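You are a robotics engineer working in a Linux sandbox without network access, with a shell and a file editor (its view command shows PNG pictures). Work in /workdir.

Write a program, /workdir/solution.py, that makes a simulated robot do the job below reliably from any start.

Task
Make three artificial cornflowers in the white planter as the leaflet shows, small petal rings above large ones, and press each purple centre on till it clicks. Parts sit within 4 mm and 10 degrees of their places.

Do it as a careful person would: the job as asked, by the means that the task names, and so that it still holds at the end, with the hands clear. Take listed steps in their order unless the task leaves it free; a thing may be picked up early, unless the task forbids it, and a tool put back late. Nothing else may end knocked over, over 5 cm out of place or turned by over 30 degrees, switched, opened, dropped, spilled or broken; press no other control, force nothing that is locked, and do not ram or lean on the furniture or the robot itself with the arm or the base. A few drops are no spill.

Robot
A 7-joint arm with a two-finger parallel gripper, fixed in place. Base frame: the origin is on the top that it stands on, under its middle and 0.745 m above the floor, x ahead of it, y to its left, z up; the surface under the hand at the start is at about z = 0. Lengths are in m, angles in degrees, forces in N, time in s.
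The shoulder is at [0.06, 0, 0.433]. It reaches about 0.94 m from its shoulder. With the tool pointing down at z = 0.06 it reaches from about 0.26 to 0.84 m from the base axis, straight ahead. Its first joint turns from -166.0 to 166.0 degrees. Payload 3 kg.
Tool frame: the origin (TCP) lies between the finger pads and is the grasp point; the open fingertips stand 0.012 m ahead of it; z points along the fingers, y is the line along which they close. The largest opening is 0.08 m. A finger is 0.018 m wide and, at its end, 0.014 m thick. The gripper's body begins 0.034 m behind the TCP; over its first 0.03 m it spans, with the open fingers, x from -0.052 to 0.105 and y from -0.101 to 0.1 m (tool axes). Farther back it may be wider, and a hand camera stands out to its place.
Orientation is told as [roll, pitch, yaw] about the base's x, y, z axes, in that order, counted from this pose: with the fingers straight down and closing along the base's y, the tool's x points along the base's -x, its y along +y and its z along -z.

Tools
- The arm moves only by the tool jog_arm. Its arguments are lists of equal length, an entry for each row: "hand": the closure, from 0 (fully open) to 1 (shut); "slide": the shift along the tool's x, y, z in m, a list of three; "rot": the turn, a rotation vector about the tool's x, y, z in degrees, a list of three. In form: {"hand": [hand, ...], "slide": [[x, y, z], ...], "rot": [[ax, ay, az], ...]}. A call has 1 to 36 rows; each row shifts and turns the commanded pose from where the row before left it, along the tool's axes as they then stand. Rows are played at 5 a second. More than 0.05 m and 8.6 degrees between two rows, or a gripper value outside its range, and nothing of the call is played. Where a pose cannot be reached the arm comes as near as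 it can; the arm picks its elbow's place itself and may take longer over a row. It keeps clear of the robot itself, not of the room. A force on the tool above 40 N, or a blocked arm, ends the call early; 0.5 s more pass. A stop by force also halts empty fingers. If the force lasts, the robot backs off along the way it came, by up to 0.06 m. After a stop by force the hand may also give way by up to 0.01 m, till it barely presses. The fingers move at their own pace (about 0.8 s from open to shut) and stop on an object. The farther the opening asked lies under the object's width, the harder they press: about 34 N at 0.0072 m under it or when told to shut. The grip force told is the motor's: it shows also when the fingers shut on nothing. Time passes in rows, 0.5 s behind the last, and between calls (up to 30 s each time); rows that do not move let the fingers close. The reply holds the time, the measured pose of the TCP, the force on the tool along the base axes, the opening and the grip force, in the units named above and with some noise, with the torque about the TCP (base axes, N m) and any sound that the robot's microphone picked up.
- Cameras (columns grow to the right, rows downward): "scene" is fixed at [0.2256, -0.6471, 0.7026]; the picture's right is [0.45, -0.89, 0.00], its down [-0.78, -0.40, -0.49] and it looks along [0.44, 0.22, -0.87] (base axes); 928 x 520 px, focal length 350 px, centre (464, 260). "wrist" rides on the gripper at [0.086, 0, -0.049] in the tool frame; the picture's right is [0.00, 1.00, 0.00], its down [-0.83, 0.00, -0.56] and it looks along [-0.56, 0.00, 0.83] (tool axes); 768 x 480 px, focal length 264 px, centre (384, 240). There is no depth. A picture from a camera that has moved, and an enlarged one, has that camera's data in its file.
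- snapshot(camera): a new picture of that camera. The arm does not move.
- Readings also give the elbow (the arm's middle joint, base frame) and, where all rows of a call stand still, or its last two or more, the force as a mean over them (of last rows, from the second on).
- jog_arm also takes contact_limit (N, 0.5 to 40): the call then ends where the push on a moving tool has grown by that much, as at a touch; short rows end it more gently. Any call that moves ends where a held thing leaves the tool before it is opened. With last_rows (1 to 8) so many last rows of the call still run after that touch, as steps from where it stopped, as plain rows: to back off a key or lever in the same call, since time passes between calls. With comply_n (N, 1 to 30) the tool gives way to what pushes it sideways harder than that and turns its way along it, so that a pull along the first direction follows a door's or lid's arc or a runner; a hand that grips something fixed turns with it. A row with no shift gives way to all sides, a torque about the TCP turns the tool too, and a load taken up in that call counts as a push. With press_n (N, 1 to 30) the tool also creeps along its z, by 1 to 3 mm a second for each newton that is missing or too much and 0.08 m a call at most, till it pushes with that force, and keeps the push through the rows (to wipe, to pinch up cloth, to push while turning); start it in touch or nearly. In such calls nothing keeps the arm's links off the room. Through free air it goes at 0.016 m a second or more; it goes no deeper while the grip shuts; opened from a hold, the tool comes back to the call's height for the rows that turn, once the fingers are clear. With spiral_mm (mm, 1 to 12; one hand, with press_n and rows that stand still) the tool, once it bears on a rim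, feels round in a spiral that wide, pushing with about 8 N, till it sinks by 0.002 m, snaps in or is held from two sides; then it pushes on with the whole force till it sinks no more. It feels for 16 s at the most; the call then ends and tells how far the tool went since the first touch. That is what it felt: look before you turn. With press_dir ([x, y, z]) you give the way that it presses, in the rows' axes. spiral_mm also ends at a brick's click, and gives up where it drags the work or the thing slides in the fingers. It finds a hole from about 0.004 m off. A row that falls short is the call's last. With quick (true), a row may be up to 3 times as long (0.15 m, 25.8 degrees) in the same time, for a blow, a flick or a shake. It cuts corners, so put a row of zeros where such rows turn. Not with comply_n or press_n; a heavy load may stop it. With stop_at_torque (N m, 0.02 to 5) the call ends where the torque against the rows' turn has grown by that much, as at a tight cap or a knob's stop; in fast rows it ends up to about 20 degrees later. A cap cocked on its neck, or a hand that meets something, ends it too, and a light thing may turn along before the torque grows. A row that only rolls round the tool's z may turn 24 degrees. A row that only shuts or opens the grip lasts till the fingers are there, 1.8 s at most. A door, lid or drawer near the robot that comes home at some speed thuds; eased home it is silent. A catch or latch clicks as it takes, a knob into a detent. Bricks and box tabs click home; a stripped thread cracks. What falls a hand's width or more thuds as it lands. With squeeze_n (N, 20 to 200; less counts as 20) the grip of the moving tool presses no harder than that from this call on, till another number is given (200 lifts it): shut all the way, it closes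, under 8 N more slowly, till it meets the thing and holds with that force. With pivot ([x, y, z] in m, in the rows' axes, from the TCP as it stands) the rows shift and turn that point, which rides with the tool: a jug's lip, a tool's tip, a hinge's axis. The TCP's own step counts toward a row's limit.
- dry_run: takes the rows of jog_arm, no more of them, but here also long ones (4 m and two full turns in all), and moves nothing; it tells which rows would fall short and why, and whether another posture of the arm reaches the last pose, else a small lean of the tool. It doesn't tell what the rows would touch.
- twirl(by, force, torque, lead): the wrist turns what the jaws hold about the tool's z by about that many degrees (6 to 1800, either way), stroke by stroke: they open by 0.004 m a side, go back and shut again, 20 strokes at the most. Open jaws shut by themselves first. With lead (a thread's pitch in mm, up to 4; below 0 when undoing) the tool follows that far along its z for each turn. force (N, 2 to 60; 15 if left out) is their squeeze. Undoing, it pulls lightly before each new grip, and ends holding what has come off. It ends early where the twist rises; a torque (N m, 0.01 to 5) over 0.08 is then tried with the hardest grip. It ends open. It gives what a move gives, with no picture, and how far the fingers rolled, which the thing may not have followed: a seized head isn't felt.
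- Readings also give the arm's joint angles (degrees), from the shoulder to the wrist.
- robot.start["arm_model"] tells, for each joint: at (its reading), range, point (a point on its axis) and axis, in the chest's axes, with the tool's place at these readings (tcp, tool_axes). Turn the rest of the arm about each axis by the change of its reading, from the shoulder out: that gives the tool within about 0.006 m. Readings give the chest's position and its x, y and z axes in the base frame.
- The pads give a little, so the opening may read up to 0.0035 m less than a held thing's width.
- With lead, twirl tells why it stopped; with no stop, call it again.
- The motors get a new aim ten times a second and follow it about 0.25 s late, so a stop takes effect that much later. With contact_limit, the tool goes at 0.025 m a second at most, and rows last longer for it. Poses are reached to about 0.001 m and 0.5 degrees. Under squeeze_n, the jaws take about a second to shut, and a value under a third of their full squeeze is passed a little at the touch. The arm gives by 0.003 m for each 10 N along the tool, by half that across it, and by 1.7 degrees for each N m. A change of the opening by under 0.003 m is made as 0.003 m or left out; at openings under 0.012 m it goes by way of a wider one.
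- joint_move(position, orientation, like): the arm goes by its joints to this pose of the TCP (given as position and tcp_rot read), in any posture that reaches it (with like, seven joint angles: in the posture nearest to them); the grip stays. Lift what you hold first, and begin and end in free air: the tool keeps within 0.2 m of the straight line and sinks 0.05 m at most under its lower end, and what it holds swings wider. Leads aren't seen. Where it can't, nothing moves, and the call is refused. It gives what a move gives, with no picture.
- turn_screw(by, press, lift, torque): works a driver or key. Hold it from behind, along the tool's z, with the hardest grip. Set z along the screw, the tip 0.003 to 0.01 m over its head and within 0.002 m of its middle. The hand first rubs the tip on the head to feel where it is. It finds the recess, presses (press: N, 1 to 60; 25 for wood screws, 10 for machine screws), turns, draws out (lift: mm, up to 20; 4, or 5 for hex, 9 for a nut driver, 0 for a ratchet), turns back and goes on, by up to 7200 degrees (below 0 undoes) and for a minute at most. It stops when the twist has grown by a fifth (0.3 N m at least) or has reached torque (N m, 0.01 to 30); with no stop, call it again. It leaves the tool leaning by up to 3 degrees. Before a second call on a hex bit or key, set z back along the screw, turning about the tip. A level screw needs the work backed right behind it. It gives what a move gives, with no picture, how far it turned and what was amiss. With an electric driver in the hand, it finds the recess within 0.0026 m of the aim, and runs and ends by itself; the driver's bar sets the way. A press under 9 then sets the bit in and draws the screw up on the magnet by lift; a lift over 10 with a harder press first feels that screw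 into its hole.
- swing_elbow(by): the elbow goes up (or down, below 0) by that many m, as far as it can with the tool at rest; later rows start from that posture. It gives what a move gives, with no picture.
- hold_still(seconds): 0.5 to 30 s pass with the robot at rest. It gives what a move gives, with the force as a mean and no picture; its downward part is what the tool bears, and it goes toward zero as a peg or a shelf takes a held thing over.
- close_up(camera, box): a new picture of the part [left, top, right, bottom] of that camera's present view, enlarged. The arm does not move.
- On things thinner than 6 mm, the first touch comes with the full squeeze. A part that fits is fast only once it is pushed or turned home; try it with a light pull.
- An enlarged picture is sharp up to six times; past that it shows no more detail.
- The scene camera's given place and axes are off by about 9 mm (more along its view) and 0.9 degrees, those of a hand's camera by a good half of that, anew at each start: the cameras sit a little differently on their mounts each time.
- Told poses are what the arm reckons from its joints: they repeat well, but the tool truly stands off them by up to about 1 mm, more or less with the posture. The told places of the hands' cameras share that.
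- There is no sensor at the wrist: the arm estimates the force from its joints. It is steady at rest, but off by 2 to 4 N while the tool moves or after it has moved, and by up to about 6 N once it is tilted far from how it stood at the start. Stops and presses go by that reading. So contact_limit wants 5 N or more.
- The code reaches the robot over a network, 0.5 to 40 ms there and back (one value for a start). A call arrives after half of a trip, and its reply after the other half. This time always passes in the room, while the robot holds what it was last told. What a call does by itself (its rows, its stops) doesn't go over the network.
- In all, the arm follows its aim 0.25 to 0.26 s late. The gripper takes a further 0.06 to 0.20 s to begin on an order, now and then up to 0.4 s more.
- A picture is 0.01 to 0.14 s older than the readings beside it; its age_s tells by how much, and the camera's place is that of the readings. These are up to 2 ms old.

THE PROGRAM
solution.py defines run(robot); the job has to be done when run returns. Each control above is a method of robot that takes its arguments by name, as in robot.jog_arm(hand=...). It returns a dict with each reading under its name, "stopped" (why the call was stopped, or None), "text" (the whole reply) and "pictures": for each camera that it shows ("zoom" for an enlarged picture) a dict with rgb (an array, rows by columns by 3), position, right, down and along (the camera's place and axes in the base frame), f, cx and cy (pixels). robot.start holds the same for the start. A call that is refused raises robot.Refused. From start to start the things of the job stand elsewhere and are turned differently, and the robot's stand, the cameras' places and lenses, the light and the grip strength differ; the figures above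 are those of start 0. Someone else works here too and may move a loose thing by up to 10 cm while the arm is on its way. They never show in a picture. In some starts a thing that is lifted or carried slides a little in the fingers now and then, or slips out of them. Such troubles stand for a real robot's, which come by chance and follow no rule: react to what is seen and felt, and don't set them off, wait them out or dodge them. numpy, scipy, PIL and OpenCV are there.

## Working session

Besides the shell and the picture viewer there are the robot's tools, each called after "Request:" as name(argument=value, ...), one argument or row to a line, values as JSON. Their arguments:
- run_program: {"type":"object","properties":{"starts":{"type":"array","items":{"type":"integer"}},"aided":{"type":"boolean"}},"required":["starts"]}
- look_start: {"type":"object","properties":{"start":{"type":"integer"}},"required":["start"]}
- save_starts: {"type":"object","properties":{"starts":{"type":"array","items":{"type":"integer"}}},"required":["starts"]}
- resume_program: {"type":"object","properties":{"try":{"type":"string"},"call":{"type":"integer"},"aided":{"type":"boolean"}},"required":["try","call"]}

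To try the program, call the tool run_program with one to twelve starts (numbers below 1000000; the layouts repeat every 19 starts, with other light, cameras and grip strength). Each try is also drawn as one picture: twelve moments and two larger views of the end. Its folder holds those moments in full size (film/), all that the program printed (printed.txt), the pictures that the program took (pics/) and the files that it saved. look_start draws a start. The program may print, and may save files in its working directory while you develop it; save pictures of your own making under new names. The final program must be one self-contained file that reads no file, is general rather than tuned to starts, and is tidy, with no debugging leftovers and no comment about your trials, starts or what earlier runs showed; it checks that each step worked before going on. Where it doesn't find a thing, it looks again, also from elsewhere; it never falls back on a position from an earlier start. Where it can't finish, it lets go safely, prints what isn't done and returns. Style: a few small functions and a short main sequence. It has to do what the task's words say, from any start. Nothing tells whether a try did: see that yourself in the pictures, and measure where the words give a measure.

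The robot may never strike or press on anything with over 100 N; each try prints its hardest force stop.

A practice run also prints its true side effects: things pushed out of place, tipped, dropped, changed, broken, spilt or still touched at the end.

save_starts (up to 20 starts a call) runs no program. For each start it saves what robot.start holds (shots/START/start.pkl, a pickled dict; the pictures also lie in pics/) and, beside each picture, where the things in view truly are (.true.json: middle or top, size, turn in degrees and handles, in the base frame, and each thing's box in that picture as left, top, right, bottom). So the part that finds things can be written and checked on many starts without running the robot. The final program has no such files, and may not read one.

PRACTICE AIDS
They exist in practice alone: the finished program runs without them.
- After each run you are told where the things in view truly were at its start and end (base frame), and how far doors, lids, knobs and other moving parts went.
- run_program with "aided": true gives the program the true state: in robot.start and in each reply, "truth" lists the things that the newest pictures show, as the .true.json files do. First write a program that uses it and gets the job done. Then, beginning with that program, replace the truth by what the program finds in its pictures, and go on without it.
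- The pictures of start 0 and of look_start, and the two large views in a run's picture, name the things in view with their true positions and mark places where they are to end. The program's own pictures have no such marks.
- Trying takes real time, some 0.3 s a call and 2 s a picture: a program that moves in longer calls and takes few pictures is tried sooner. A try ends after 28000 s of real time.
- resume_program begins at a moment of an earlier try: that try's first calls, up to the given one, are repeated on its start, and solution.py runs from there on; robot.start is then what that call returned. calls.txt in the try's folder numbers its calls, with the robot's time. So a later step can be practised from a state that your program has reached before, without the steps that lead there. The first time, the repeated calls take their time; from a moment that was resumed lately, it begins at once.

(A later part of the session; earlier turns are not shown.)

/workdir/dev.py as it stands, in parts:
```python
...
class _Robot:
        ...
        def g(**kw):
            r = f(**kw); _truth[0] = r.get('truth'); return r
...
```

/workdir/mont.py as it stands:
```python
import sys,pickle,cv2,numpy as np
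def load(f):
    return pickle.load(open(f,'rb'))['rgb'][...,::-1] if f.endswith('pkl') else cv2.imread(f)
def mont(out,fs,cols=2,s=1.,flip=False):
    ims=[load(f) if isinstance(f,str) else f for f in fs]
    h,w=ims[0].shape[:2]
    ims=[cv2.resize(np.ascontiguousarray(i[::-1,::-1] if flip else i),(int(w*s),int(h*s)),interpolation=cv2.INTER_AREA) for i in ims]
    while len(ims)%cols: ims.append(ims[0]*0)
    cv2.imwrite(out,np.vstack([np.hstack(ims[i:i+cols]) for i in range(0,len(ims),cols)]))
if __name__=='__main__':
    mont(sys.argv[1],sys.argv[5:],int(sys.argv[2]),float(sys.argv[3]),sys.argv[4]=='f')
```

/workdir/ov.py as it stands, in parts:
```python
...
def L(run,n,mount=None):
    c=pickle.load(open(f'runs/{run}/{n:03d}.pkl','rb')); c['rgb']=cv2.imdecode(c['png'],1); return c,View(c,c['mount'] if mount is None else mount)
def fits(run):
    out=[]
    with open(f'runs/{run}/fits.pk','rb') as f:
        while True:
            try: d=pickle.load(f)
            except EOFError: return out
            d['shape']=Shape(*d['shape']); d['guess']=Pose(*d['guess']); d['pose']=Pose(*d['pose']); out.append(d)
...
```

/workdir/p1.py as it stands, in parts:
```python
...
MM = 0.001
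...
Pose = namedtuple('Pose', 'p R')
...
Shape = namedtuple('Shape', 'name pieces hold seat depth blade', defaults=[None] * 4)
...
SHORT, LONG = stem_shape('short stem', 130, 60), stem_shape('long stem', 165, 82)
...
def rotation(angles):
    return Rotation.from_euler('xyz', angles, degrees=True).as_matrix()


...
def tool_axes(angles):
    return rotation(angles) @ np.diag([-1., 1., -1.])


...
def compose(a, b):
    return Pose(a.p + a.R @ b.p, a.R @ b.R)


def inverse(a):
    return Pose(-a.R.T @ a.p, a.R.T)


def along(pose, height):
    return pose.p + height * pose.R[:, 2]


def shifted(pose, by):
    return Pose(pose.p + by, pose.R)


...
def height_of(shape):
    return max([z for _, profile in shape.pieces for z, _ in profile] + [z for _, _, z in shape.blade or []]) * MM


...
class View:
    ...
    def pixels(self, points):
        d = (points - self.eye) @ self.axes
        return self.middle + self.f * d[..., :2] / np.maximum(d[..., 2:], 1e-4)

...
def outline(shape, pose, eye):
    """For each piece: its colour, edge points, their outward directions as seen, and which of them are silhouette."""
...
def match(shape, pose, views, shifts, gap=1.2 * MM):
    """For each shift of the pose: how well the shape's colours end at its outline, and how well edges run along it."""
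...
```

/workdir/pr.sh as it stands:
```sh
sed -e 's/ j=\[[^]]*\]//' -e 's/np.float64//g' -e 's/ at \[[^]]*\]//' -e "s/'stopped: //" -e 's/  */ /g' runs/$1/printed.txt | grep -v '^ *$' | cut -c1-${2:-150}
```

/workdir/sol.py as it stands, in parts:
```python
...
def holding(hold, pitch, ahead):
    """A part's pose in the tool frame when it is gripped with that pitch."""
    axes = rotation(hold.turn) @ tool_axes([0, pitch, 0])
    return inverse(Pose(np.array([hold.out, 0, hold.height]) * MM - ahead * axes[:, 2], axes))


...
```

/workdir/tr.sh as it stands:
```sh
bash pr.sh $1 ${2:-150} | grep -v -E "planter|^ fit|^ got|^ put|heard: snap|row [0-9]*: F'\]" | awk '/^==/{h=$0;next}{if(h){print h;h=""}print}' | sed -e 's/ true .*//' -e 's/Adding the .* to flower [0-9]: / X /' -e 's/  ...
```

```bash
cd /workdir && echo "#### 75"; bash tr.sh 025_start75 170 | head -40; echo "#### 76"; bash tr.sh 025_start76 170 | head -50
```

```text
#### 75
 survey 16s 17 missing [] []
== 1 centre t=1146.5
 ! t=1182.3 p=[0.6223, -0.4184, 0.0688] r=[-0.7, -0.3, 3.2] w=0.0 ['stopped in row 9: the held thing left the tool']
 X the centre slipped out of the fingers.
 survey 8s 2 missing [] []
 lying 13s centre 54 mid=[ 0.7382 -0.4082 0.0167] tilt=133 s=0.46
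 X the centre does not come off.
 X the centre is not in its place.
 lying 7s centre 17 mid=[ 0.7633 -0.4583 0.0124] tilt=179 s=0.60
 survey 22s 2 missing [] [('centre', [0.763, -0.458, 0.021])]
 X the centre did not go on.
 X the centre did not go on.
 X the centre did not go on.
 X the centre did not go on.
 X the centre did not go on.
Not done: Adding the centre to flower 2.
 set down t=1673.8 p=[0.3799, -0.5463, 0.0427] r=[0.1, -15.0, 90.1] w=0.034 
Flower 1 is complete.
Flower 2 still lacks: centre.
Flower 3 still lacks: centre.
mem 379
#### 76
 survey 16s 17 missing [] []
== 2 cup t=643.9
 ! t=679.0 p=[0.225, -0.4122, 0.0752] r=[2.0, -1.8, -25.2] w=0.0 ['stopped in row 13: the held thing left the tool']
 X the cup slipped out of the fingers.
 survey 8s 9 missing [] []
 ! t=764.0 p=[0.2561, -0.4053, 0.1107] r=[-0.7, 0.3, -18.2] w=0.0 ['stopped in row 9: the held thing left the tool']
 X the cup slipped out of the fingers.
 lying 17s cup 593 mid=[ 0.217 -0.4361 0.017 ] tilt=92 s=0.81
 survey 32s 9 missing [] [('cup', [0.235, -0.418, 0.018])]
 ! t=925.4 p=[0.501, -0.3599, 0.1898] r=[173.2, 87.3, -168.1] w=0.0169 ['heard: thud']
 X the cup is not in its place.
 lying 15s cup 620 mid=[ 0.485 -0.368 0.0526] tilt=131 s=0.36
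 lying 17s cup 18 mid=[ 0.4846 -0.3642 0.0609] tilt=98 s=0.59
 survey 47s 9 missing [] [('cup', [0.482, -0.389, 0.064])]
 grab [ 0.484 -0.376 0.067] [ 0.24 0.66 -0.71] 0.032
 set down t=1120.0 p=[0.3693, -0.5339, 0.0444] r=[0.0, -30.1, -29.9] w=0.0421 
 X the cup lay awkwardly and had to be moved.
 lying 18s cup 532 mid=[ 0.3871 -0.5489 0.0077] tilt=98 s=0.86
 survey 33s 9 missing [] [('cup', [0.362, -0.545, 0.011])]
== 0 centre t=1633.3
 lying 14s centre 54 mid=[ 0.6291 -0.4367 0.0162] tilt=0 s=0.59
== 2 centre t=1863.7
 push 2 -36 -> -10 [ 0.51 -0.393 0.105] [ 0.61 0.77 -0.17]
Checking the leaves: a pair of leaves had been turned.
 push 2 -15 -> 11 [ 0.519 -0.388 0.105] [ 0.45 0.88 -0.17]
Checking the leaves: a pair of leaves had been turned.
 push 2 5 -> 30 [ 0.523 -0.381 0.105] [ 0.46 0.87 -0.17]
Checking the leaves: a pair of leaves had been turned.
 push 2 24 -> 35 [ 0.525 -0.379 0.105] [ 0.38 0.91 -0.17]
Checking the leaves: a pair of leaves had been turned.
 push 2 28 -> 35 [ 0.525 -0.379 0.105] [ 0.38 0.91 -0.17]
Checking the leaves: a pair of leaves had been turned.
 push 2 28 -> 35 [ 0.525 -0.379 0.105] [ 0.38 0.91 -0.17]
Checking the leaves: a pair of leaves had been turned.
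 push 2 29 -> 35 [ 0.525 -0.379 0.105] [ 0.38 0.91 -0.17]
Checking the leaves: a pair of leaves had been turned.
 straight 0
 straight 1
 straight 2
Flower 1 is complete.
Flower 2 is complete.
Flower 3 is complete.
mem 379
```

```bash
cd /workdir && ls -ld --time-style=full-iso runs/025_* solution.py | awk '{print $7,$9}' | cut -c1-8,19- | tr '\n' ';'; echo; echo "#### 71"; bash pr.sh 025_start71 170 | awk '/^== 1 long/{f=1} f' | grep -v "^ planter" | head -52
```

```text
09:18:35 runs/025_start66;09:13:25 runs/025_start67;09:11:52 runs/025_start68;09:15:08 runs/025_start69;09:14:03 runs/025_start70;08:46:55 runs/025_start71;09:13:22 runs/025_start72;09:10:09 runs/025_start74;09:18:43 runs/025_start75;09:36:30 runs/025_start76;08:41:22 runs/025_start77;09:08:19 runs/025_start78;08:23:12 solution.py;
#### 71
== 1 long stem t=68.0
 fit long stem [27, 28] d=[ 0.1 -0.4 0.2] tilt=2.6 s=0.68 c=0.74
 got 1s t=110.1 p=[0.2037, -0.2518, 0.1765] r=[-2.9, -35.9, 131.2] w=0.0053 
 fit long stem [29] d=[-0.4 0.5 -0.1] tilt=0.5 s=0.69 c=0.58
 fit socket [30, 31] d=[-0.1 -0.7 0.2] tilt=0.0 s=0.98 c=1.00
 fit long stem [32] d=[-0. -0.1 0.2] tilt=0.2 s=0.71 c=0.62
 ! t=142.2 p=[0.4073, -0.2985, 0.1576] r=[0.1, -35.6, 136.0] w=0.0053 ['stopped in row 27: F']
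 fit long stem [33] d=[-0.1 -0.1 0. ] tilt=0.3 s=0.58 c=0.43
 put 2s t=147.0 p=[0.4178, -0.3089, 0.1778] r=[0.1, -35.6, 136.0] w=0.0173 
 fit stem tip [34, 35] d=[ 0.1 -0.7 -0.7] tilt=0.0 s=0.94 c=1.00
== 2 short stem t=151.9
 fit short stem [36, 37] d=[-0.1 1.2 -0.2] tilt=0.2 s=0.65 c=0.71
 got 1s t=176.9 p=[0.1326, -0.2469, 0.141] r=[-0.1, -35.0, 104.5] w=0.0053 
 fit short stem [38] d=[-0.2 0.2 0.1] tilt=0.4 s=0.73 c=0.65
 fit socket [39, 40] d=[ 0. -0.6 -0.1] tilt=0.0 s=0.99 c=1.00
 fit short stem [41] d=[-0.5 0.1 -0. ] tilt=0.6 s=0.73 c=0.67
 ! t=212.2 p=[0.5008, -0.2967, 0.123] r=[-0.1, -35.7, 151.0] w=0.0053 ['stopped in row 27: F']
 fit short stem [42] d=[0.1 0.7 0.4] tilt=0.2 s=0.49 c=0.37
 put 2s t=217.0 p=[0.5146, -0.3034, 0.1432] r=[-0.1, -35.7, 151.1] w=0.0173 
 fit stem tip [43, 44] d=[ 0.6 -0.7 -0.7] tilt=0.3 s=0.88 c=0.82
== 0 short stem t=222.2
 fit short stem [45, 46] d=[-0.6 0.9 0.1] tilt=0.2 s=0.66 c=0.70
 got 1s t=249.6 p=[0.0574, -0.246, 0.1411] r=[-0.2, -35.2, 92.2] w=0.0053 
 fit short stem [47] d=[ -1.3 0.7 -14. ] tilt=1.0 s=0.69 c=0.62
 fit socket [48, 49] d=[-0.5 -0.2 0.1] tilt=0.0 s=0.98 c=1.00
 fit short stem [50] d=[2.5 0.1 0.7] tilt=1.9 s=0.70 c=0.68
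 ! t=280.9 p=[0.3136, -0.301, 0.172] r=[-0.4, -37.0, 76.2] w=0.0053 ['stopped in row 5: F']
 fit short stem [51] d=[-0.7 0. 0.3] tilt=1.1 s=0.72 c=0.64
Adding the short stem to flower 1: the short stem did not go on.
 fit short stem [54] d=[-0.4 0. -0. ] tilt=0.4 s=0.69 c=0.62
 fit socket [55, 56] d=[-0.7 -0.7 0.4] tilt=0.0 s=0.98 c=1.00
 fit short stem [57] d=[-0.7 0. 0.2] tilt=0.7 s=0.71 c=0.65
 ! t=315.4 p=[0.3133, -0.3038, 0.1716] r=[-0.3, -38.4, 76.2] w=0.0053 ['stopped in row 5: F']
 fit short stem [58] d=[-0.5 -0.4 -0. ] tilt=0.6 s=0.68 c=0.59
Adding the short stem to flower 1: the short stem did not go on.
 fit short stem [61] d=[0.3 0. 0.4] tilt=0.5 s=0.69 c=0.63
 fit socket [62, 63] d=[-0.6 0.3 -0.4] tilt=0.0 s=0.98 c=1.00
 fit short stem [64] d=[-0.3 0.3 -0.3] tilt=0.5 s=0.70 c=0.64
 ! t=349.5 p=[0.3146, -0.3009, 0.1694] r=[0.2, -39.5, 75.8] w=0.0053 ['stopped in row 5: F']
 fit short stem [65] d=[-0.2 -0.1 0.1] tilt=0.2 s=0.68 c=0.59
Adding the short stem to flower 1: the short stem did not go on.
 fit short stem [68] d=[-0.8 -0.2 -0. ] tilt=0.6 s=0.70 c=0.62
 fit socket [69, 70] d=[-0.7 0.1 -0.6] tilt=0.0 s=0.97 c=1.00
 fit short stem [71] d=[-0.4 0.1 0.3] tilt=0.5 s=0.73 c=0.61
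 ! t=384.4 p=[0.3135, -0.3051, 0.1712] r=[0.4, -40.7, 75.8] w=0.0053 ['stopped in row 4: F']
 fit short stem [72] d=[ 0.3 0.2 -0.3] tilt=0.6 s=0.69 c=0.61
Adding the short stem to flower 1: the short stem did not go on.
 fit short stem [75] d=[-0.8 -0.3 -0. ] tilt=0.7 s=0.71 c=0.59
 fit socket [76, 77] d=[-0.8 -0.3 0. ] tilt=0.0 s=0.99 c=1.00
 fit short stem [78] d=[-0.3 -0.1 0.1] tilt=0.2 s=0.71 c=0.61
 ! t=418.4 p=[0.3116, -0.304, 0.1691] r=[-0.2, -41.0, 76.0] w=0.0053 ['stopped in row 6: F']
 fit short stem [79] d=[-1. 0.3 0.2] tilt=0.7 s=0.70 c=0.57
```

```bash
cd /workdir && echo "#### 77"; grep -v "^  planter" runs/025_start77/printed.txt | cut -c1-150 | head -36; grep planter runs/025_start77/printed.txt | head -1; grep planter runs/025_start71/printed.txt | head -1
```

```text
#### 77
  survey 16s 17 missing [] []
== 1 long stem t=67.8
  fit long stem [27, 28] at [ 0.2108 -0.2611  0.0082] d=[-0.8 -0.7  0.2] tilt=2.4 s=0.69 c=0.76
  got 1s t=111.3 p=[0.2063, -0.2667, 0.1764] r=[-3.1, -35.5, 126.0] j=[-61, 11, 0, 148, -1, 56, -185] w=0.0048 
  fit long stem [29] at [ 0.4936 -0.3631  0.1566] d=[  0.5   1.  -16.7] tilt=0.3 s=0.43 c=0.31
  fit socket [30, 31] at [ 0.4146 -0.3003  0.0559] d=[-0.  -0.4  1.1] tilt=0.0 s=0.98 c=1.00
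  fit long stem [32] at [ 0.415  -0.3022  0.0674] d=[-0.9  0.3  0.2] tilt=1.0 s=0.45 c=0.33
   ! t=135.5 p=[0.4162, -0.3008, 0.2164] r=[-0.4, -35.4, 142.2] j=[-48, 26, 8, 116, -4, 74, -179] w=0.0046 ['stopped in row 3: F']
   ! t=140.4 p=[0.4163, -0.3007, 0.2117] r=[-0.3, -34.8, 142.1] j=[-48, 26, 8, 116, -4, 73, -179] w=0.0048 ['stopped in row 5: F']
  fit long stem [33] at [ 0.4163 -0.3024  0.0628] d=[0.3 0.7 5.7] tilt=0.6 s=0.42 c=0.34
Adding the long stem to flower 2: the long stem did not go on.
  fit long stem [36] at [ 0.5109 -0.3791  0.1778] d=[-1.4 -0.   4.6] tilt=1.1 s=0.44 c=0.34
  fit socket [37, 38] at [ 0.4136 -0.2996  0.0543] d=[-1.   0.3 -0.4] tilt=0.0 s=0.96 c=1.00
  fit long stem [39] at [ 0.4156 -0.2997  0.0691] d=[-0.9 -1.1  2.7] tilt=1.0 s=0.48 c=0.37
   ! t=174.1 p=[0.4169, -0.301, 0.2108] r=[0.1, -35.3, 142.3] j=[-50, 26, 11, 116, -6, 74, -178] w=0.0047 ['stopped in row 4: F']
  fit long stem [40] at [ 0.4164 -0.301   0.0619] d=[-0.2 -0.5  4.1] tilt=0.7 s=0.44 c=0.35
Adding the long stem to flower 2: the long stem did not go on.
  fit long stem [43] at [ 0.5153 -0.3802  0.1783] d=[-0.8  0.7  5.5] tilt=0.7 s=0.43 c=0.35
  fit socket [44, 45] at [ 0.4139 -0.3001  0.0552] d=[-0.7 -0.2  0.4] tilt=0.0 s=0.97 c=1.00
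  fit long stem [46] at [ 0.4144 -0.2998  0.067 ] d=[-0.8 -0.5 -0.4] tilt=0.8 s=0.45 c=0.36
   ! t=208.3 p=[0.4179, -0.3019, 0.2064] r=[0.2, -38.4, 142.1] j=[-46, 29, 7, 113, -4, 77, -179] w=0.0048 ['stopped in row 3: F']
  fit long stem [47] at [ 0.4154 -0.3013  0.0684] d=[-1.4  0.3  9.9] tilt=1.5 s=0.42 c=0.30
Adding the long stem to flower 2: the long stem did not go on.
  fit long stem [50] at [ 0.5158 -0.3796  0.1732] d=[1.8 0.3 0.4] tilt=1.1 s=0.44 c=0.31
  fit socket [51, 52] at [ 0.4143 -0.3003  0.0556] d=[-0.3 -0.4  0.8] tilt=0.0 s=0.98 c=1.00
  fit long stem [53] at [ 0.4164 -0.3006  0.0685] d=[ 1.2 -0.2  0.2] tilt=0.6 s=0.45 c=0.35
   ! t=241.8 p=[0.4201, -0.3038, 0.2064] r=[-0.1, -36.7, 142.0] j=[-47, 28, 8, 114, -4, 75, -178] w=0.0048 ['stopped in row 3: F']
  fit long stem [54] at [ 0.4203 -0.3048  0.06  ] d=[-3.6  0.   1.3] tilt=3.0 s=0.42 c=0.31
Adding the long stem to flower 2: the long stem did not go on.
  fit long stem [57] at [ 0.517  -0.38    0.1737] d=[0.4 0.  1.4] tilt=0.4 s=0.40 c=0.29
  fit socket [58, 59] at [ 0.4143 -0.3001  0.0553] d=[-0.3 -0.2  0.6] tilt=0.0 s=0.97 c=1.00
  fit long stem [60] at [ 0.4147 -0.3014  0.0682] d=[-0.7  0.   0.6] tilt=0.5 s=0.42 c=0.34
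   ! t=275.3 p=[0.4207, -0.3054, 0.2028] r=[0.1, -39.2, 142.3] j=[-47, 30, 8, 111, -5, 78, -178] w=0.0048 ['stopped in row 4: F']
  fit long stem [61] at [ 0.413  -0.3011  0.0572] d=[ 1.3 -0.3  0.2] tilt=0.9 s=0.40 c=0.32
Adding the long stem to flower 2: the long stem did not go on.
  fit long stem [64] at [ 0.5124 -0.3763  0.1715] d=[-0.   0.6 -1.4] tilt=0.1 s=0.42 c=0.31
  planter [[0.3299, -0.2639, 0.0548], [0.4146, -0.2999, 0.0548], [0.4993, -0.3359, 0.0548]] [ 0.0012 -0.0012  0.002   0.0024 -0.0034  0.0024]
  planter [[0.3142, -0.2991, 0.0549], [0.4062, -0.2974, 0.0549], [0.4982, -0.2958, 0.0549]] [-0.0001  0.0006 -0.0072 -0.0077  0.0117 -0.0036]
```

```bash
cd /workdir && cat > t42.py <<'EOF'
from ov import *
import sys
ims=[]
for a in sys.argv[1:]:
    r,n=a.split(':'); r='025_start'+r if len(r)<4 else r; n=int(n); c,v=L(r,n)
    im=(255*np.clip(v.rgb/255,0,1)**.7).astype('u1')[...,::-1].copy()
    ds=[d for d in fits(r) if n in d['n']]
    if ds:
        d=max(ds,key=lambda d:d['score'])
        for col,P,N,outer in outline(d['shape'],d['pose'],v.eye):
            for u in v.pixels(P): cv2.circle(im,tuple(int(x*16) for x in u),14,(0,0,255),-1,cv2.LINE_AA,4)
    im=cv2.resize(im[::-1,::-1],(640,400)); cv2.putText(im,a,(3,15),0,.5,(255,255,255)); ims.append(im)
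mont('v/a.png',ims,2)
EOF
python3 t42.py 77:29 77:33 71:50 71:51
```

```text
(no output)
```

View /workdir/v/a.png

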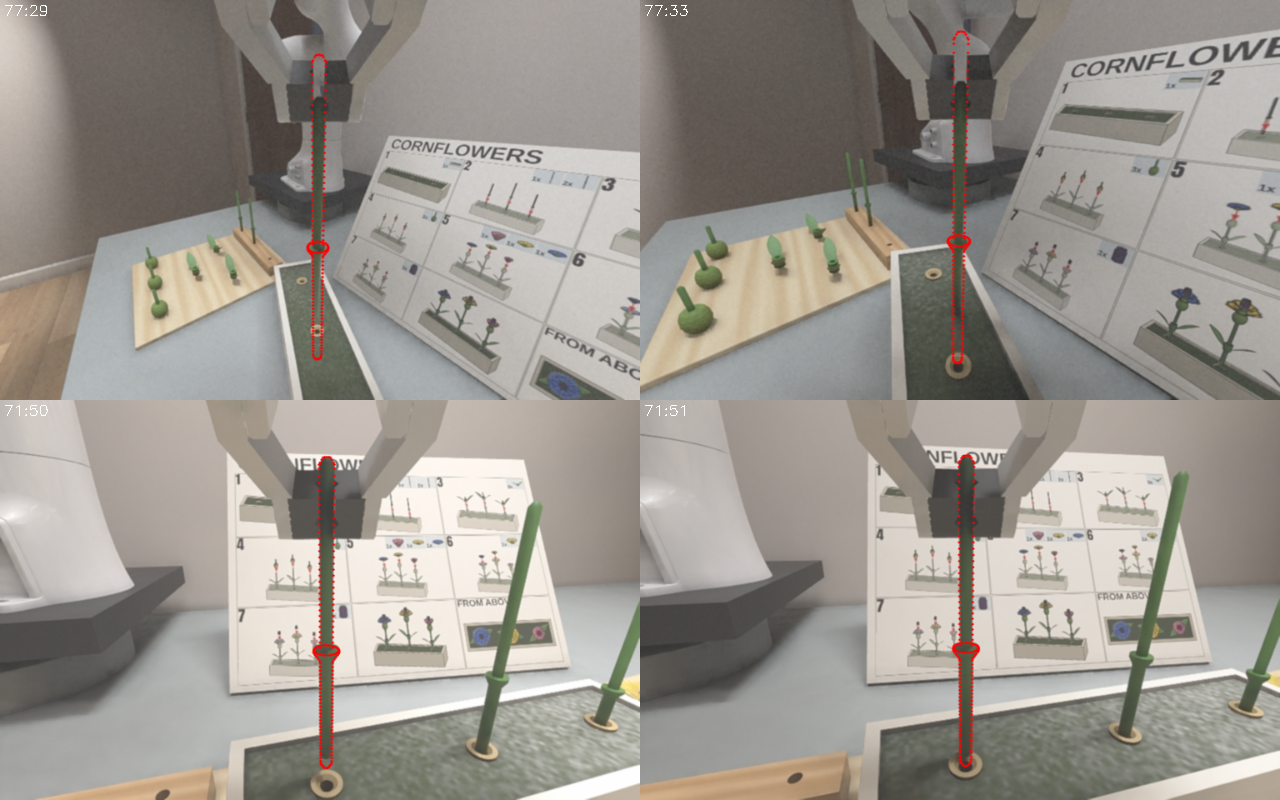

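```bash
cd /workdir && cat > t43.py <<'EOF'
from ov import *
import sys
r='025_start71'; F=fits(r); ims=[]
for n in (47,50,51,58,65,72,79,86,93,100,41,32):
    c,v=L(r,n); d=max([d for d in F if n in d['n']],key=lambda d:d['score']); u=v.pixels(d['pose'].p[None])[0]
    s=v.f/np.linalg.norm(d['pose'].p-v.eye)*.032/300
    im=cv2.warpAffine(v.rgb,np.array([[-s,0,u[0]+150*s],[0,-s,u[1]+150*s]]),(300,300),flags=cv2.INTER_CUBIC|cv2.WARP_INVERSE_MAP)
    im=(255*np.clip(im/200,0,1)**.6).astype('u1')[...,::-1].copy(); cv2.circle(im,(150,150),2,(0,0,255),-1); cv2.putText(im,str(n),(3,15),0,.5,(255,255,255)); ims.append(im)
    tool=Pose(np.array(c['p']),tool_axes(c['e'])); h=compose(inverse(tool),d['pose'])
    print(n,d['pose'].p.round(4),'held',(h.p*1000).round(1),'axis',np.degrees(np.arctan2(h.R[0,2],-h.R[2,2])).round(1),np.degrees(h.R[1,2]).round(1),'top',(along(h,.13)*1000).round(1),round(d['score'],2))
mont('v/a.png',ims,4)
EOF
python3 t43.py
```

```text
47 [ 0.2862 -0.4086  0.2065] held [68.   0.7 95.7] axis -36.1 0.2 top [-8.6  1.1 -9.4] 0.69
50 [ 0.3131 -0.3003  0.0673] held [69.   0.9 94.6] axis -37.4 0.1 top [-9.9  1.  -8.7] 0.7
51 [ 0.3136 -0.2997  0.0552] held [69.3  0.9 94.1] axis -38.0 0.0 top [-10.7   0.9  -8.4] 0.72
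58 [ 0.3138 -0.3012  0.055 ] held [70.4  0.6 93. ] axis -39.0 0.1 top [-11.4   0.8  -8.1] 0.68
65 [ 0.3148 -0.2972  0.0532] held [71.2  0.8 91.9] axis -39.6 0.1 top [-11.7   1.   -8.2] 0.68
72 [ 0.3132 -0.2998  0.0551] held [72.   0.9 91.3] axis -40.2 -0.0 top [-12.    0.9  -7.9] 0.7
79 [ 0.3119 -0.3003  0.0532] held [73.3  0.9 89.9] axis -41.6 -0.0 top [-12.9   0.9  -7.4] 0.7
86 [ 0.3149 -0.3011  0.0535] held [73.9  0.9 88.7] axis -42.4 -0.0 top [-13.7   0.9  -7.4] 0.7
93 [ 0.3146 -0.2967  0.053 ] held [74.7  0.9 88.3] axis -42.8 -0.0 top [-13.7   0.9  -7.1] 0.67
100 [ 0.3137 -0.3022  0.0529] held [74.7  0.6 87.5] axis -43.2 -0.0 top [-14.2   0.6  -7.3] 0.7
41 [ 0.4988 -0.2981  0.0672] held [59.   0.4 84.2] axis -35.7 0.1 top [-16.8   0.5 -21.5] 0.73
32 [ 0.4062 -0.298   0.0664] held [ 80.1   0.4 112.1] axis -35.8 0.1 top [4.1 0.6 6.6] 0.72
```

View /workdir/v/a.png

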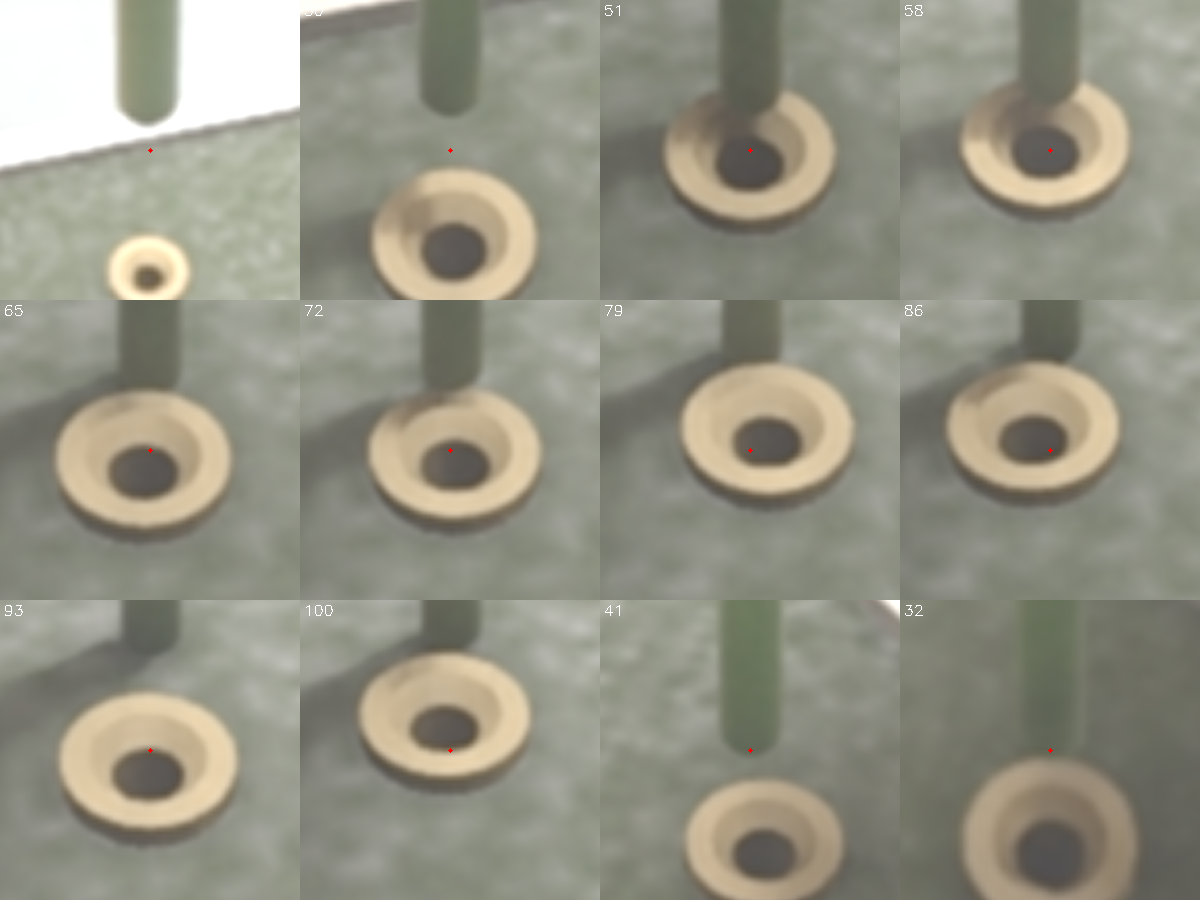

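```bash
cd /workdir && grep -B2 -H "centre slipped" runs/0[12]*/printed.txt | grep -E "left the tool|got " | sed -e 's/printed.txt-//' -e 's/j=\[[^]]*\]//' | cut -c6-150; echo; grep -c "did not go on" runs/01[5-9]*/printed.txt runs/02*/printed.txt | grep -v ":0" | sed 's/\/printed.txt//' | tr '\n' ' '; echo; grep -h "did not go on" runs/01[5-9]*/printed.txt runs/02[0-4]*/printed.txt | sort | uniq -c; cat slides.py | head -20; python3 t42.py 69:177 69:185 69:186 69:187; tail -n +975 runs/025_start69/calls.txt | head -0; grep -n "" runs/025_start69/calls.txt | awk -F'[ ,]+' '{print}' | grep -E " 12(5[5-9]|6[0-4])\." | cut -c1-150
```

```text
015_start25/  got 1s t=1120.5 p=[0.7728, -0.4325, 0.0574] r=[-0.3, 24.7, 152.1]  w=0.0135 
015_start25/   ! t=1124.9 p=[0.7188, -0.396, 0.2737] r=[-0.4, 24.6, 107.5]  w=0.0 ['heard: thud', 'stopped: the held thing left the tool']
017_start25/   ! t=1325.5 p=[0.7733, -0.4321, 0.048] r=[-0.1, 29.1, 150.4]  w=0.0 ['heard: thud', 'stopped in row 6: the held thing left the tool
025_start69/  got 2s t=1260.6 p=[0.7771, -0.4353, 0.0575] r=[-0.3, 29.5, 153.0]  w=0.0134 
025_start69/   ! t=1263.3 p=[0.7362, -0.4172, 0.0612] r=[-11.0, 17.2, 121.9]  w=0.0 ['stopped in row 6: the held thing left the tool']
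025_start70/  got 2s t=1264.1 p=[0.777, -0.4216, 0.0569] r=[0.0, 28.8, 143.1]  w=0.0133 
025_start70/   ! t=1267.8 p=[0.686, -0.3829, 0.0576] r=[-6.0, 8.1, 81.8]  w=0.0 ['stopped in row 12: the held thing left the tool']
025_start75/  got 1s t=1179.4 p=[0.6862, -0.4517, 0.0565] r=[-0.6, -0.1, 2.6]  w=0.0132 
025_start75/   ! t=1182.3 p=[0.6223, -0.4184, 0.0688] r=[-0.7, -0.3, 3.2]  w=0.0 ['stopped in row 9: the held thing left the tool']

runs/015_start30:3 runs/015_start32:1 runs/016_start37:2 runs/021_start45:5 runs/021_start48:1 runs/022_start53:1 runs/025_start71:8 runs/025_start72:1 runs/025_start75:5 runs/025_start77:8 
      3 Adding the centre to flower 2: the centre did not go on.
      1 Adding the leaf pair to flower 1: the leaf pair did not go on.
      1 Adding the short stem to flower 3: the short stem did not go on.
      2 Adding the small blue ring to flower 1: the small blue ring did not go on.
      2 Again: the centre did not go on.
      2 Again: the short stem did not go on.
      2 Trouble: the short stem did not go on.
from ov import *
import sys
for r in sorted(sum([glob.glob(f'runs/{a}*') for a in sys.argv[1:]],[])):
    try: F=fits(r[5:])
    except: continue
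    out=[];i=0;last=None;prev=None
    for d in F:
        if len(d['n'])==1 and d['shape'].hold is not None:
            c=pickle.load(open(f"{r}/{d['n'][0]:03d}.pkl",'rb')); sh=d['shape']; mid=along(d['pose'],height_of(sh)/2)
            if not c['truth']: continue
            key=sh.name.replace(' ring','').replace(' stem','')
            T=[t for t in c['truth'] if key in t['name']]
            if not T: continue
            t=min(T,key=lambda t:np.linalg.norm(t['centre']-mid))
            g=d['guess'].R.T@(t['centre']-along(d['guess'],height_of(sh)/2))*1000; e=d['guess'].R.T@(mid-t['centre'])*1000
            if np.linalg.norm(g)>3.2 or np.linalg.norm(e)>3.2: out.append(f"{sh.name[:7]}#{d['n'][0]} true{g.round().astype(int).tolist()} err{e.round().astype(int).tolist()}")
    if out: print(r[5:],'; '.join(out))
861:861 1255.4 s jog_arm
862:862 1256.3 s jog_arm
863:863 1258.5 s jog_arm
864:864 1260.6 s jog_arm
865:865 1263.3 s jog_arm
866:866 1264.4 s jog_arm
```

View /workdir/v/a.png

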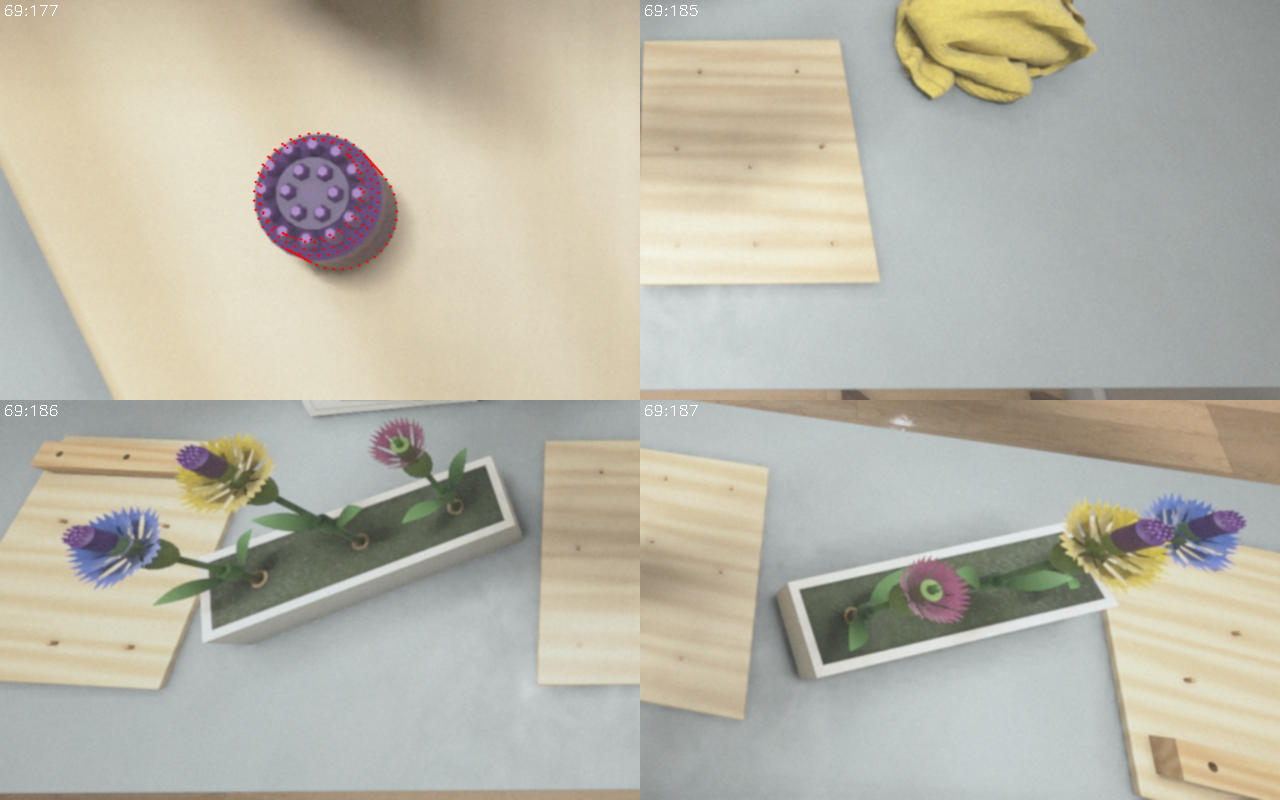

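```bash
cd /workdir && python3 slides.py 015 016 024 | cut -c1-330
```

```text
015_start25 leaf pa#65 true[0, 0, -3] err[0, 0, -1]; centre#164 true[-90, -23, -77] err[90, 23, 77]; centre#167 true[-88, -24, -55] err[88, 24, 55]; centre#168 true[-89, -24, -38] err[89, 24, 37]
015_start26 pink bu#132 true[-2, 1, 2] err[2, -2, -2]
015_start30 centre#171 true[-95, 1, -78] err[95, -1, 78]; centre#174 true[-94, 1, -54] err[94, -1, 54]; centre#175 true[-95, 0, -36] err[95, -1, 42]; centre#178 true[-99, 1, -78] err[99, -1, 72]; centre#181 true[-96, 0, -54] err[96, 0, 55]; centre#182 true[-95, 1, -36] err[95, 0, 42]; centre#185 true[-99, 0, -77] err[99, 0, 72];
015_start32 large b#120 true[-2, -2, 2] err[2, 2, -2]; centre#171 true[-96, -4, -78] err[96, 4, 78]; centre#174 true[-96, -4, -55] err[96, 4, 55]; centre#175 true[-95, -4, -38] err[95, 4, 39]; centre#180 true[-166, -98, -88] err[166, 98, 88]; centre#183 true[-159, -98, -20] err[159, 98, 20]; centre#184 true[-159, -98, -4] err[16
015_start33 centre#164 true[-80, -44, -79] err[80, 44, 79]; centre#167 true[-80, -45, -55] err[80, 45, 55]; centre#168 true[-80, -45, -37] err[80, 45, 37]; centre#173 true[-179, -91, -87] err[179, 91, 87]; centre#176 true[-159, -90, -20] err[160, 90, 19]; centre#177 true[-161, -90, -3] err[161, 90, 3]
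015_start34 long st#33 true[0, -1, -15] err[0, 1, -1]; centre#164 true[-79, -45, -78] err[79, 44, 78]; centre#167 true[-79, -45, -54] err[80, 45, 55]; centre#168 true[-79, -45, -37] err[79, 45, 37]; centre#173 true[-178, -91, -87] err[177, 90, 86]; centre#176 true[-158, -91, -20] err[158, 91, 21]; centre#177 true[-159, -91, -3] 
015_start35 centre#164 true[-89, -24, -78] err[89, 25, 77]; centre#167 true[-89, -24, -54] err[89, 24, 54]; centre#168 true[-90, -24, -38] err[90, 24, 37]; centre#173 true[-136, -131, -87] err[136, 131, 82]; centre#176 true[-130, -130, -21] err[130, 130, 21]; centre#177 true[-131, -131, -2] err[131, 131, 3]
016_start37 short s#51 true[1, 0, 2] err[-1, 0, 19]; short s#54 true[1, 0, -19] err[-1, 1, -1]
024_start55 centre#170 true[-82, -46, -78] err[82, 47, 78]; centre#170 true[-82, -46, -78] err[82, 47, 77]; centre#173 true[-81, -47, -55] err[81, 47, 55]; centre#173 true[-81, -47, -55] err[81, 47, 55]; centre#174 true[-81, -47, -37] err[81, 47, 38]; centre#174 true[-81, -47, -37] err[81, 47, 38]; centre#179 true[-173, -93, -87
024_start56 short s#42 true[1, 0, 0] err[-1, 0, 24]
024_start57 centre#170 true[-92, -20, -78] err[92, 20, 78]; centre#170 true[-92, -20, -78] err[92, 20, 78]; centre#173 true[-93, -21, -54] err[93, 21, 54]; centre#173 true[-93, -21, -54] err[93, 21, 54]; centre#174 true[-92, -21, -37] err[92, 21, 37]; centre#174 true[-92, -21, -37] err[92, 21, 37]; centre#179 true[-193, -45, -87
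024_start58 centre#161 true[1, 0, 0] err[-1, 0, -13]; centre#170 true[-77, 46, -78] err[77, -46, 78]; centre#170 true[-77, 46, -78] err[77, -46, 78]; centre#173 true[-78, 47, -55] err[78, -47, 54]; centre#173 true[-78, 47, -55] err[78, -47, 40]; centre#174 true[-80, 47, -36] err[79, -47, 36]; centre#174 true[-80, 47, -36] err[80
024_start59 centre#170 true[-80, -48, -79] err[80, 48, 78]; centre#170 true[-80, -48, -79] err[80, 48, 78]; centre#173 true[-81, -47, -54] err[81, 47, 54]; centre#173 true[-81, -47, -54] err[81, 47, 54]; centre#174 true[-80, -47, -37] err[80, 47, 37]; centre#174 true[-80, -47, -37] err[80, 47, 37]; centre#179 true[-172, -92, -87
024_start60 centre#170 true[-92, 0, -78] err[93, 0, 79]; centre#170 true[-92, 0, -78] err[92, 0, 80]; centre#173 true[-93, -1, -55] err[93, 1, 55]; centre#173 true[-93, -1, -55] err[92, 1, 55]; centre#174 true[-92, 0, -38] err[92, 0, 38]; centre#174 true[-92, 0, -38] err[92, 1, 45]; centre#179 true[-165, -91, -88] err[164, 92, 8
024_start61 centre#170 true[-67, -66, -79] err[67, 66, 78]; centre#170 true[-67, -66, -79] err[67, 66, 78]; centre#173 true[-66, -65, -55] err[66, 65, 55]; centre#173 true[-66, -65, -55] err[66, 65, 55]; centre#174 true[-65, -66, -37] err[66, 66, 37]; centre#174 true[-65, -66, -37] err[65, 66, 39]; centre#179 true[-143, -130, -8
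024_start62 centre#194 true[-93, 0, -77] err[93, 0, 77]; centre#194 true[-93, 0, -77] err[93, 0, 76]; centre#197 true[-93, 1, -55] err[93, -1, 55]; centre#197 true[-93, 1, -55] err[93, -1, 55]; centre#198 true[-92, 1, -36] err[92, -1, 37]; centre#198 true[-92, 1, -36] err[92, -1, 47]; centre#203 true[-166, -92, -87] err[165, 92,
024_start63 short s#47 true[0, 0, -10] err[0, -1, 10]; short s#47 true[0, 0, -10] err[0, -1, 0]; centre#194 true[-89, -24, -78] err[89, 24, 78]; centre#194 true[-89, -24, -78] err[89, 24, 78]; centre#197 true[-91, -23, -54] err[91, 23, 54]; centre#197 true[-91, -23, -54] err[91, 23, 54]; centre#198 true[-91, -23, -37] err[91, 23
024_start64 centre#170 true[-91, -1, -79] err[91, 0, 79]; centre#170 true[-91, -1, -79] err[91, 0, 79]; centre#173 true[-90, 1, -55] err[90, -1, 54]; centre#173 true[-90, 1, -55] err[90, -1, 54]; centre#174 true[-91, 0, -37] err[91, 0, 37]; centre#174 true[-91, 0, -37] err[91, 0, 38]; centre#179 true[-165, -93, -87] err[164, 92,
024_start65 centre#170 true[-91, 1, -78] err[91, -1, 78]; centre#170 true[-91, 1, -78] err[91, -1, 78]; centre#173 true[-92, 1, -54] err[92, -1, 54]; centre#173 true[-92, 1, -54] err[92, -1, 54]; centre#174 true[-92, 1, -37] err[92, -1, 37]; centre#174 true[-92, 1, -37] err[92, -1, 37]; centre#179 true[-161, -89, -86] err[161, 8
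```

```bash
cd /workdir && cat > t44.py <<'EOF'
from ov import *
import sys
def marks(shape):
    P=shape.pieces[0][1]; L_,c=P[-1][0],shape.seat
    return [Shape('m',[('green',p)]) for p in (P[:3]+[(5,2.6)], P[3:7], [(L_-5,2.6)]+P[-3:])]
def cases():
    for r,ns in (('025_start71',(38,41,47,50,51,58,100)),('025_start77',(29,32,33,36)),('015_start34',(33,)),('016_start37',(48,51,54)),('024_start63',(47,50)),('024_start56',(38,41,42))):
        F=fits(r)
        for n in ns:
            ds=[d for d in F if d['n']==[n]]
            if ds: yield r,n,ds
if __name__=='__main__':
  for r,n,ds in cases():
    c,v=L(r,n); sh=SHORT if 'short' in ds[0]['shape'].name else LONG; tool=Pose(np.array(c['p']),tool_axes(c['e']))
    nom=compose(tool,holding(sh.hold,-35.5,0)); nom=shifted(nom,.0005*tool.R[:,1]); S=np.arange(-40,25,.5); sc=[]
    for m in marks(sh):
        col,ed=zip(*[match(m,shifted(nom,s*MM*nom.R[:,2]),[v],np.zeros((1,3)),.8*MM) for s in S]); sc.append((np.array(col)+np.array(ed))[:,0]/2)
    old=max(ds,key=lambda d:d['score'])
    print(r[4:],n,'old',(nom.R.T@(old['pose'].p-nom.p)*1000).round(1),round(old['score'],2),'foot/collar/top',[(float(S[s.argmax()]),round(float(s.max()),2)) for s in sc],'all',S[sum(sc).argmax()],round(float(sum(sc).max()/3),2))
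EOF
python3 t44.py
```

```text
start71 38 old [ 1.3 -0.3  0.2] 0.73 foot/collar/top [(2.0, 0.74), (0.0, 0.53), (-40.0, 0.45)] all 0.5 0.41
start71 41 old [ 0.8 -0.1  0.2] 0.73 foot/collar/top [(1.5, 0.71), (0.0, 0.59), (0.0, 0.42)] all 0.0 0.53
start71 47 old [  0.2   0.2 -14.4] 0.69 foot/collar/top [(-9.0, 0.6), (-13.5, 0.57), (-14.5, 0.26)] all -13.5 0.29
start71 50 old [ -1.2   0.4 -14.1] 0.7 foot/collar/top [(-10.0, 0.56), (-13.5, 0.54), (-40.0, 0.35)] all -13.5 0.3
start71 51 old [ -1.8   0.4 -13.8] 0.72 foot/collar/top [(14.0, 0.45), (-13.5, 0.59), (-39.5, 0.39)] all -13.0 0.3
start71 58 old [ -3.3   0.1 -13.6] 0.68 foot/collar/top [(17.5, 0.47), (-13.5, 0.57), (-40.0, 0.35)] all -13.5 0.29
start71 100 old [-10.    0.1 -11.7] 0.7 foot/collar/top [(9.5, 0.46), (-12.5, 0.62), (-14.0, 0.42)] all -13.5 0.28
start77 29 old [  1.9   0.5 -16.9] 0.43 foot/collar/top [(4.0, 0.27), (-16.5, 0.33), (-40.0, 0.24)] all -18.0 0.15
start77 32 old [  0.9   0.8 -16.7] 0.45 foot/collar/top [(-31.5, 0.4), (-16.5, 0.28), (-39.0, 0.33)] all -31.0 0.15
start77 33 old [  1.3   1.5 -11.1] 0.42 foot/collar/top [(-19.0, 0.31), (-11.5, 0.26), (-40.0, 0.33)] all -21.5 0.11
start77 36 old [ -2.    1.2 -11.8] 0.44 foot/collar/top [(4.0, 0.21), (-11.5, 0.2), (-34.5, 0.34)] all -12.0 0.12
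start34 33 old [  0.9   1.2 -15.3] 0.59 foot/collar/top [(15.5, 0.25), (-14.0, 0.44), (-40.0, 0.39)] all -15.5 0.23
start37 51 old [-0.  -0.6 19.3] 0.39 foot/collar/top [(2.0, 0.07), (-1.0, 0.34), (-39.0, 0.35)] all -1.0 0.15
start37 54 old [ 0.5 -0.1 -0.5] 0.65 foot/collar/top [(1.0, 0.71), (-1.0, 0.46), (-39.5, 0.35)] all -1.0 0.33
start63 47 old [ 1.1 -1.1 -9.8] 0.73 foot/collar/top [(-6.5, 0.29), (-9.5, 0.2), (-5.0, 0.06)] all -9.5 0.13
start63 50 old [  1.4  -1.2 -10.9] 0.73 foot/collar/top [(-9.0, 0.44), (-10.0, 0.35), (-35.5, 0.11)] all -9.5 0.27
start56 38 old [-1.1 -0.2  0.1] 0.71 foot/collar/top [(-0.5, 0.82), (-0.5, 0.47), (-40.0, 0.38)] all -0.5 0.47
start56 41 old [-0.7  0.7  0. ] 0.65 foot/collar/top [(-0.5, 0.67), (-0.5, 0.46), (-39.0, 0.37)] all -0.5 0.42
start56 42 old [-0.7  0.4 23.8] 0.42 foot/collar/top [(17.5, 0.12), (-1.0, 0.52), (-40.0, 0.39)] all -0.5 0.22
```

```bash
cd /workdir && cat > t45.py <<'EOF'
from ov import *
import sys,time
def rod(a,b): return Shape('rod',[('green',[(a,2.6),(b,2.6)])])
def stem_in_hand(shape, guess, view, tool):
    profile, length = shape.pieces[0][1], height_of(shape) / MM
    marks = [(1, profile[:3] + [(6, 2.6)]), (2, profile[3:7]), (1, [(length - 6, 2.6)] + profile[-3:]),
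             (-.7, [(-7, 2.6), (-1, 2.6)]), (-.7, [(length + 1, 2.6), (length + 7, 2.6)])]
    slides, found = np.arange(-40, 25, .5) * MM, []
    for swing in np.arange(-12, 12.1, .4):
        pose = compose(compose(tool, Pose(np.zeros(3), rotation([0, swing, 0]))), compose(inverse(tool), guess))
        shifts = np.outer(slides, pose.R[:, 2])
        parts = [w * sum(match(Shape('mark', [('green', mark)]), pose, [view], shifts, .8 * MM)) for w, mark in marks]
        score = sum(parts) - .01 * abs(swing); i=score.argmax()
        found.append((score.max(), swing, slides[i]/MM, [round(float(p[i]),1) for p in parts], shifted(pose, shifts[i])))
    return sorted(found,key=lambda f:-f[0])
if __name__=='__main__':
  from t44 import cases
  ims=[]
  for r,n,ds in cases():
    c,v=L(r,n); sh=SHORT if 'short' in ds[0]['shape'].name else LONG; tool=Pose(np.array(c['p']),tool_axes(c['e']))
    first=[d for d in fits(r) if d['shape'].name==sh.name and len(d['n'])==1 and d['n'][0]<=n and d['n'][0]>=max(e['n'][0] for e in fits(r) if e['shape'].name==sh.name and len(e['n'])==2 and e['n'][0]<n)][0]
    c0=L(r,first['n'][0])[0]; nom=compose(tool,compose(inverse(Pose(np.array(c0['p']),tool_axes(c0['e']))),first['guess']))
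    t0=time.time(); f=stem_in_hand(sh,nom,v,tool); b=f[0]; o=[g for g in f if abs(g[1]-b[1])>1.3][0]
    print(r[4:],n,f'{b[0]:.2f} swing {b[1]:.1f} slide {b[2]:.1f}',b[3],f'| next {o[0]:.2f} {o[1]:.1f} {o[2]:.1f}  {time.time()-t0:.1f}s')
    im=(255*np.clip(v.rgb/255,0,1)**.6).astype('u1')[...,::-1].copy()
    for h in (0,sh.seat*MM,height_of(sh)):
        u=v.pixels(along(b[4],h)[None])[0].astype(int); cv2.line(im,(u[0]+14,u[1]),(u[0]+30,u[1]),(0,0,255))
    im=im[::-1,::-1][:,329:439].copy(); cv2.putText(im,f'{r[-2:]}:{n}',(3,15),0,.5,(0,0,255)); ims.append(im)
  mont('v/a.png',ims,10)
EOF
python3 t45.py
```

```text
start71 38 4.02 swing -0.8 slide -0.5 [1.5, 2.0, 0.5, -0.0, 0.1] | next 3.40 0.8 0.0  0.4s
start71 41 4.45 swing 0.0 slide -0.5 [1.4, 2.3, 0.7, 0.1, 0.0] | next 4.05 1.6 0.0  0.4s
start71 47 2.51 swing -1.6 slide -14.5 [1.0, 1.4, 0.1, 0.1, -0.1] | next 2.07 -3.2 -15.5  0.4s
start71 50 2.61 swing -1.2 slide -14.0 [0.8, 1.4, 0.3, 0.1, -0.0] | next 2.07 0.4 -13.0  0.4s
start71 51 2.22 swing 4.0 slide -12.0 [0.4, 1.4, 0.3, 0.2, 0.0] | next 2.16 -2.8 -15.5  0.4s
start71 58 2.67 swing -2.4 slide -15.0 [0.6, 1.7, 0.4, 0.0, -0.0] | next 2.32 -4.0 -15.5  0.4s
start71 100 3.58 swing -2.0 slide -14.0 [0.7, 2.1, 0.6, 0.2, -0.0] | next 3.12 -3.6 -14.5  0.4s
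start77 29 1.88 swing -12.0 slide -30.5 [0.5, 1.0, 0.3, 0.4, -0.2] | next 1.75 -7.2 -24.0  0.4s
start77 32 1.72 swing -11.2 slide -30.0 [0.5, 1.1, 0.3, 0.0, -0.1] | next 1.64 -1.2 -18.0  0.4s
start77 33 1.30 swing -3.6 slide -14.5 [0.3, 0.8, -0.0, 0.3, -0.1] | next 1.19 4.0 -9.0  0.4s
start77 36 2.25 swing -10.0 slide -21.0 [0.1, 1.5, 0.5, 0.3, -0.0] | next 1.94 -5.6 -16.5  0.4s
start34 33 2.56 swing -11.2 slide -29.0 [0.1, 2.0, 0.3, 0.2, 0.1] | next 2.04 -9.6 -27.0  0.4s
start37 51 1.61 swing -2.0 slide -1.5 [0.1, 1.4, 0.2, 0.1, -0.2] | next 1.55 -10.0 -4.0  0.4s
start37 54 2.73 swing -0.8 slide -1.0 [1.2, 1.6, 0.2, -0.0, -0.2] | next 2.33 0.8 -0.5  0.3s
start63 47 2.95 swing 0.0 slide -10.5 [0.8, 1.5, 0.7, 0.0, -0.0] | next 2.52 2.8 -9.5  0.4s
start63 50 4.10 swing 0.4 slide -10.5 [1.2, 2.1, 0.6, 0.3, -0.0] | next 3.22 2.0 -10.0  0.4s
start56 38 3.55 swing 0.4 slide -0.5 [1.6, 2.0, 0.3, -0.1, -0.3] | next 3.01 -1.2 -1.5  0.4s
start56 41 2.71 swing 0.0 slide -1.0 [1.1, 1.5, 0.2, 0.1, -0.2] | next 2.39 1.6 -0.5  0.4s
start56 42 1.85 swing -4.0 slide -2.0 [0.1, 1.8, 0.3, 0.0, -0.3] | next 1.77 -1.6 -1.5  0.4s
```

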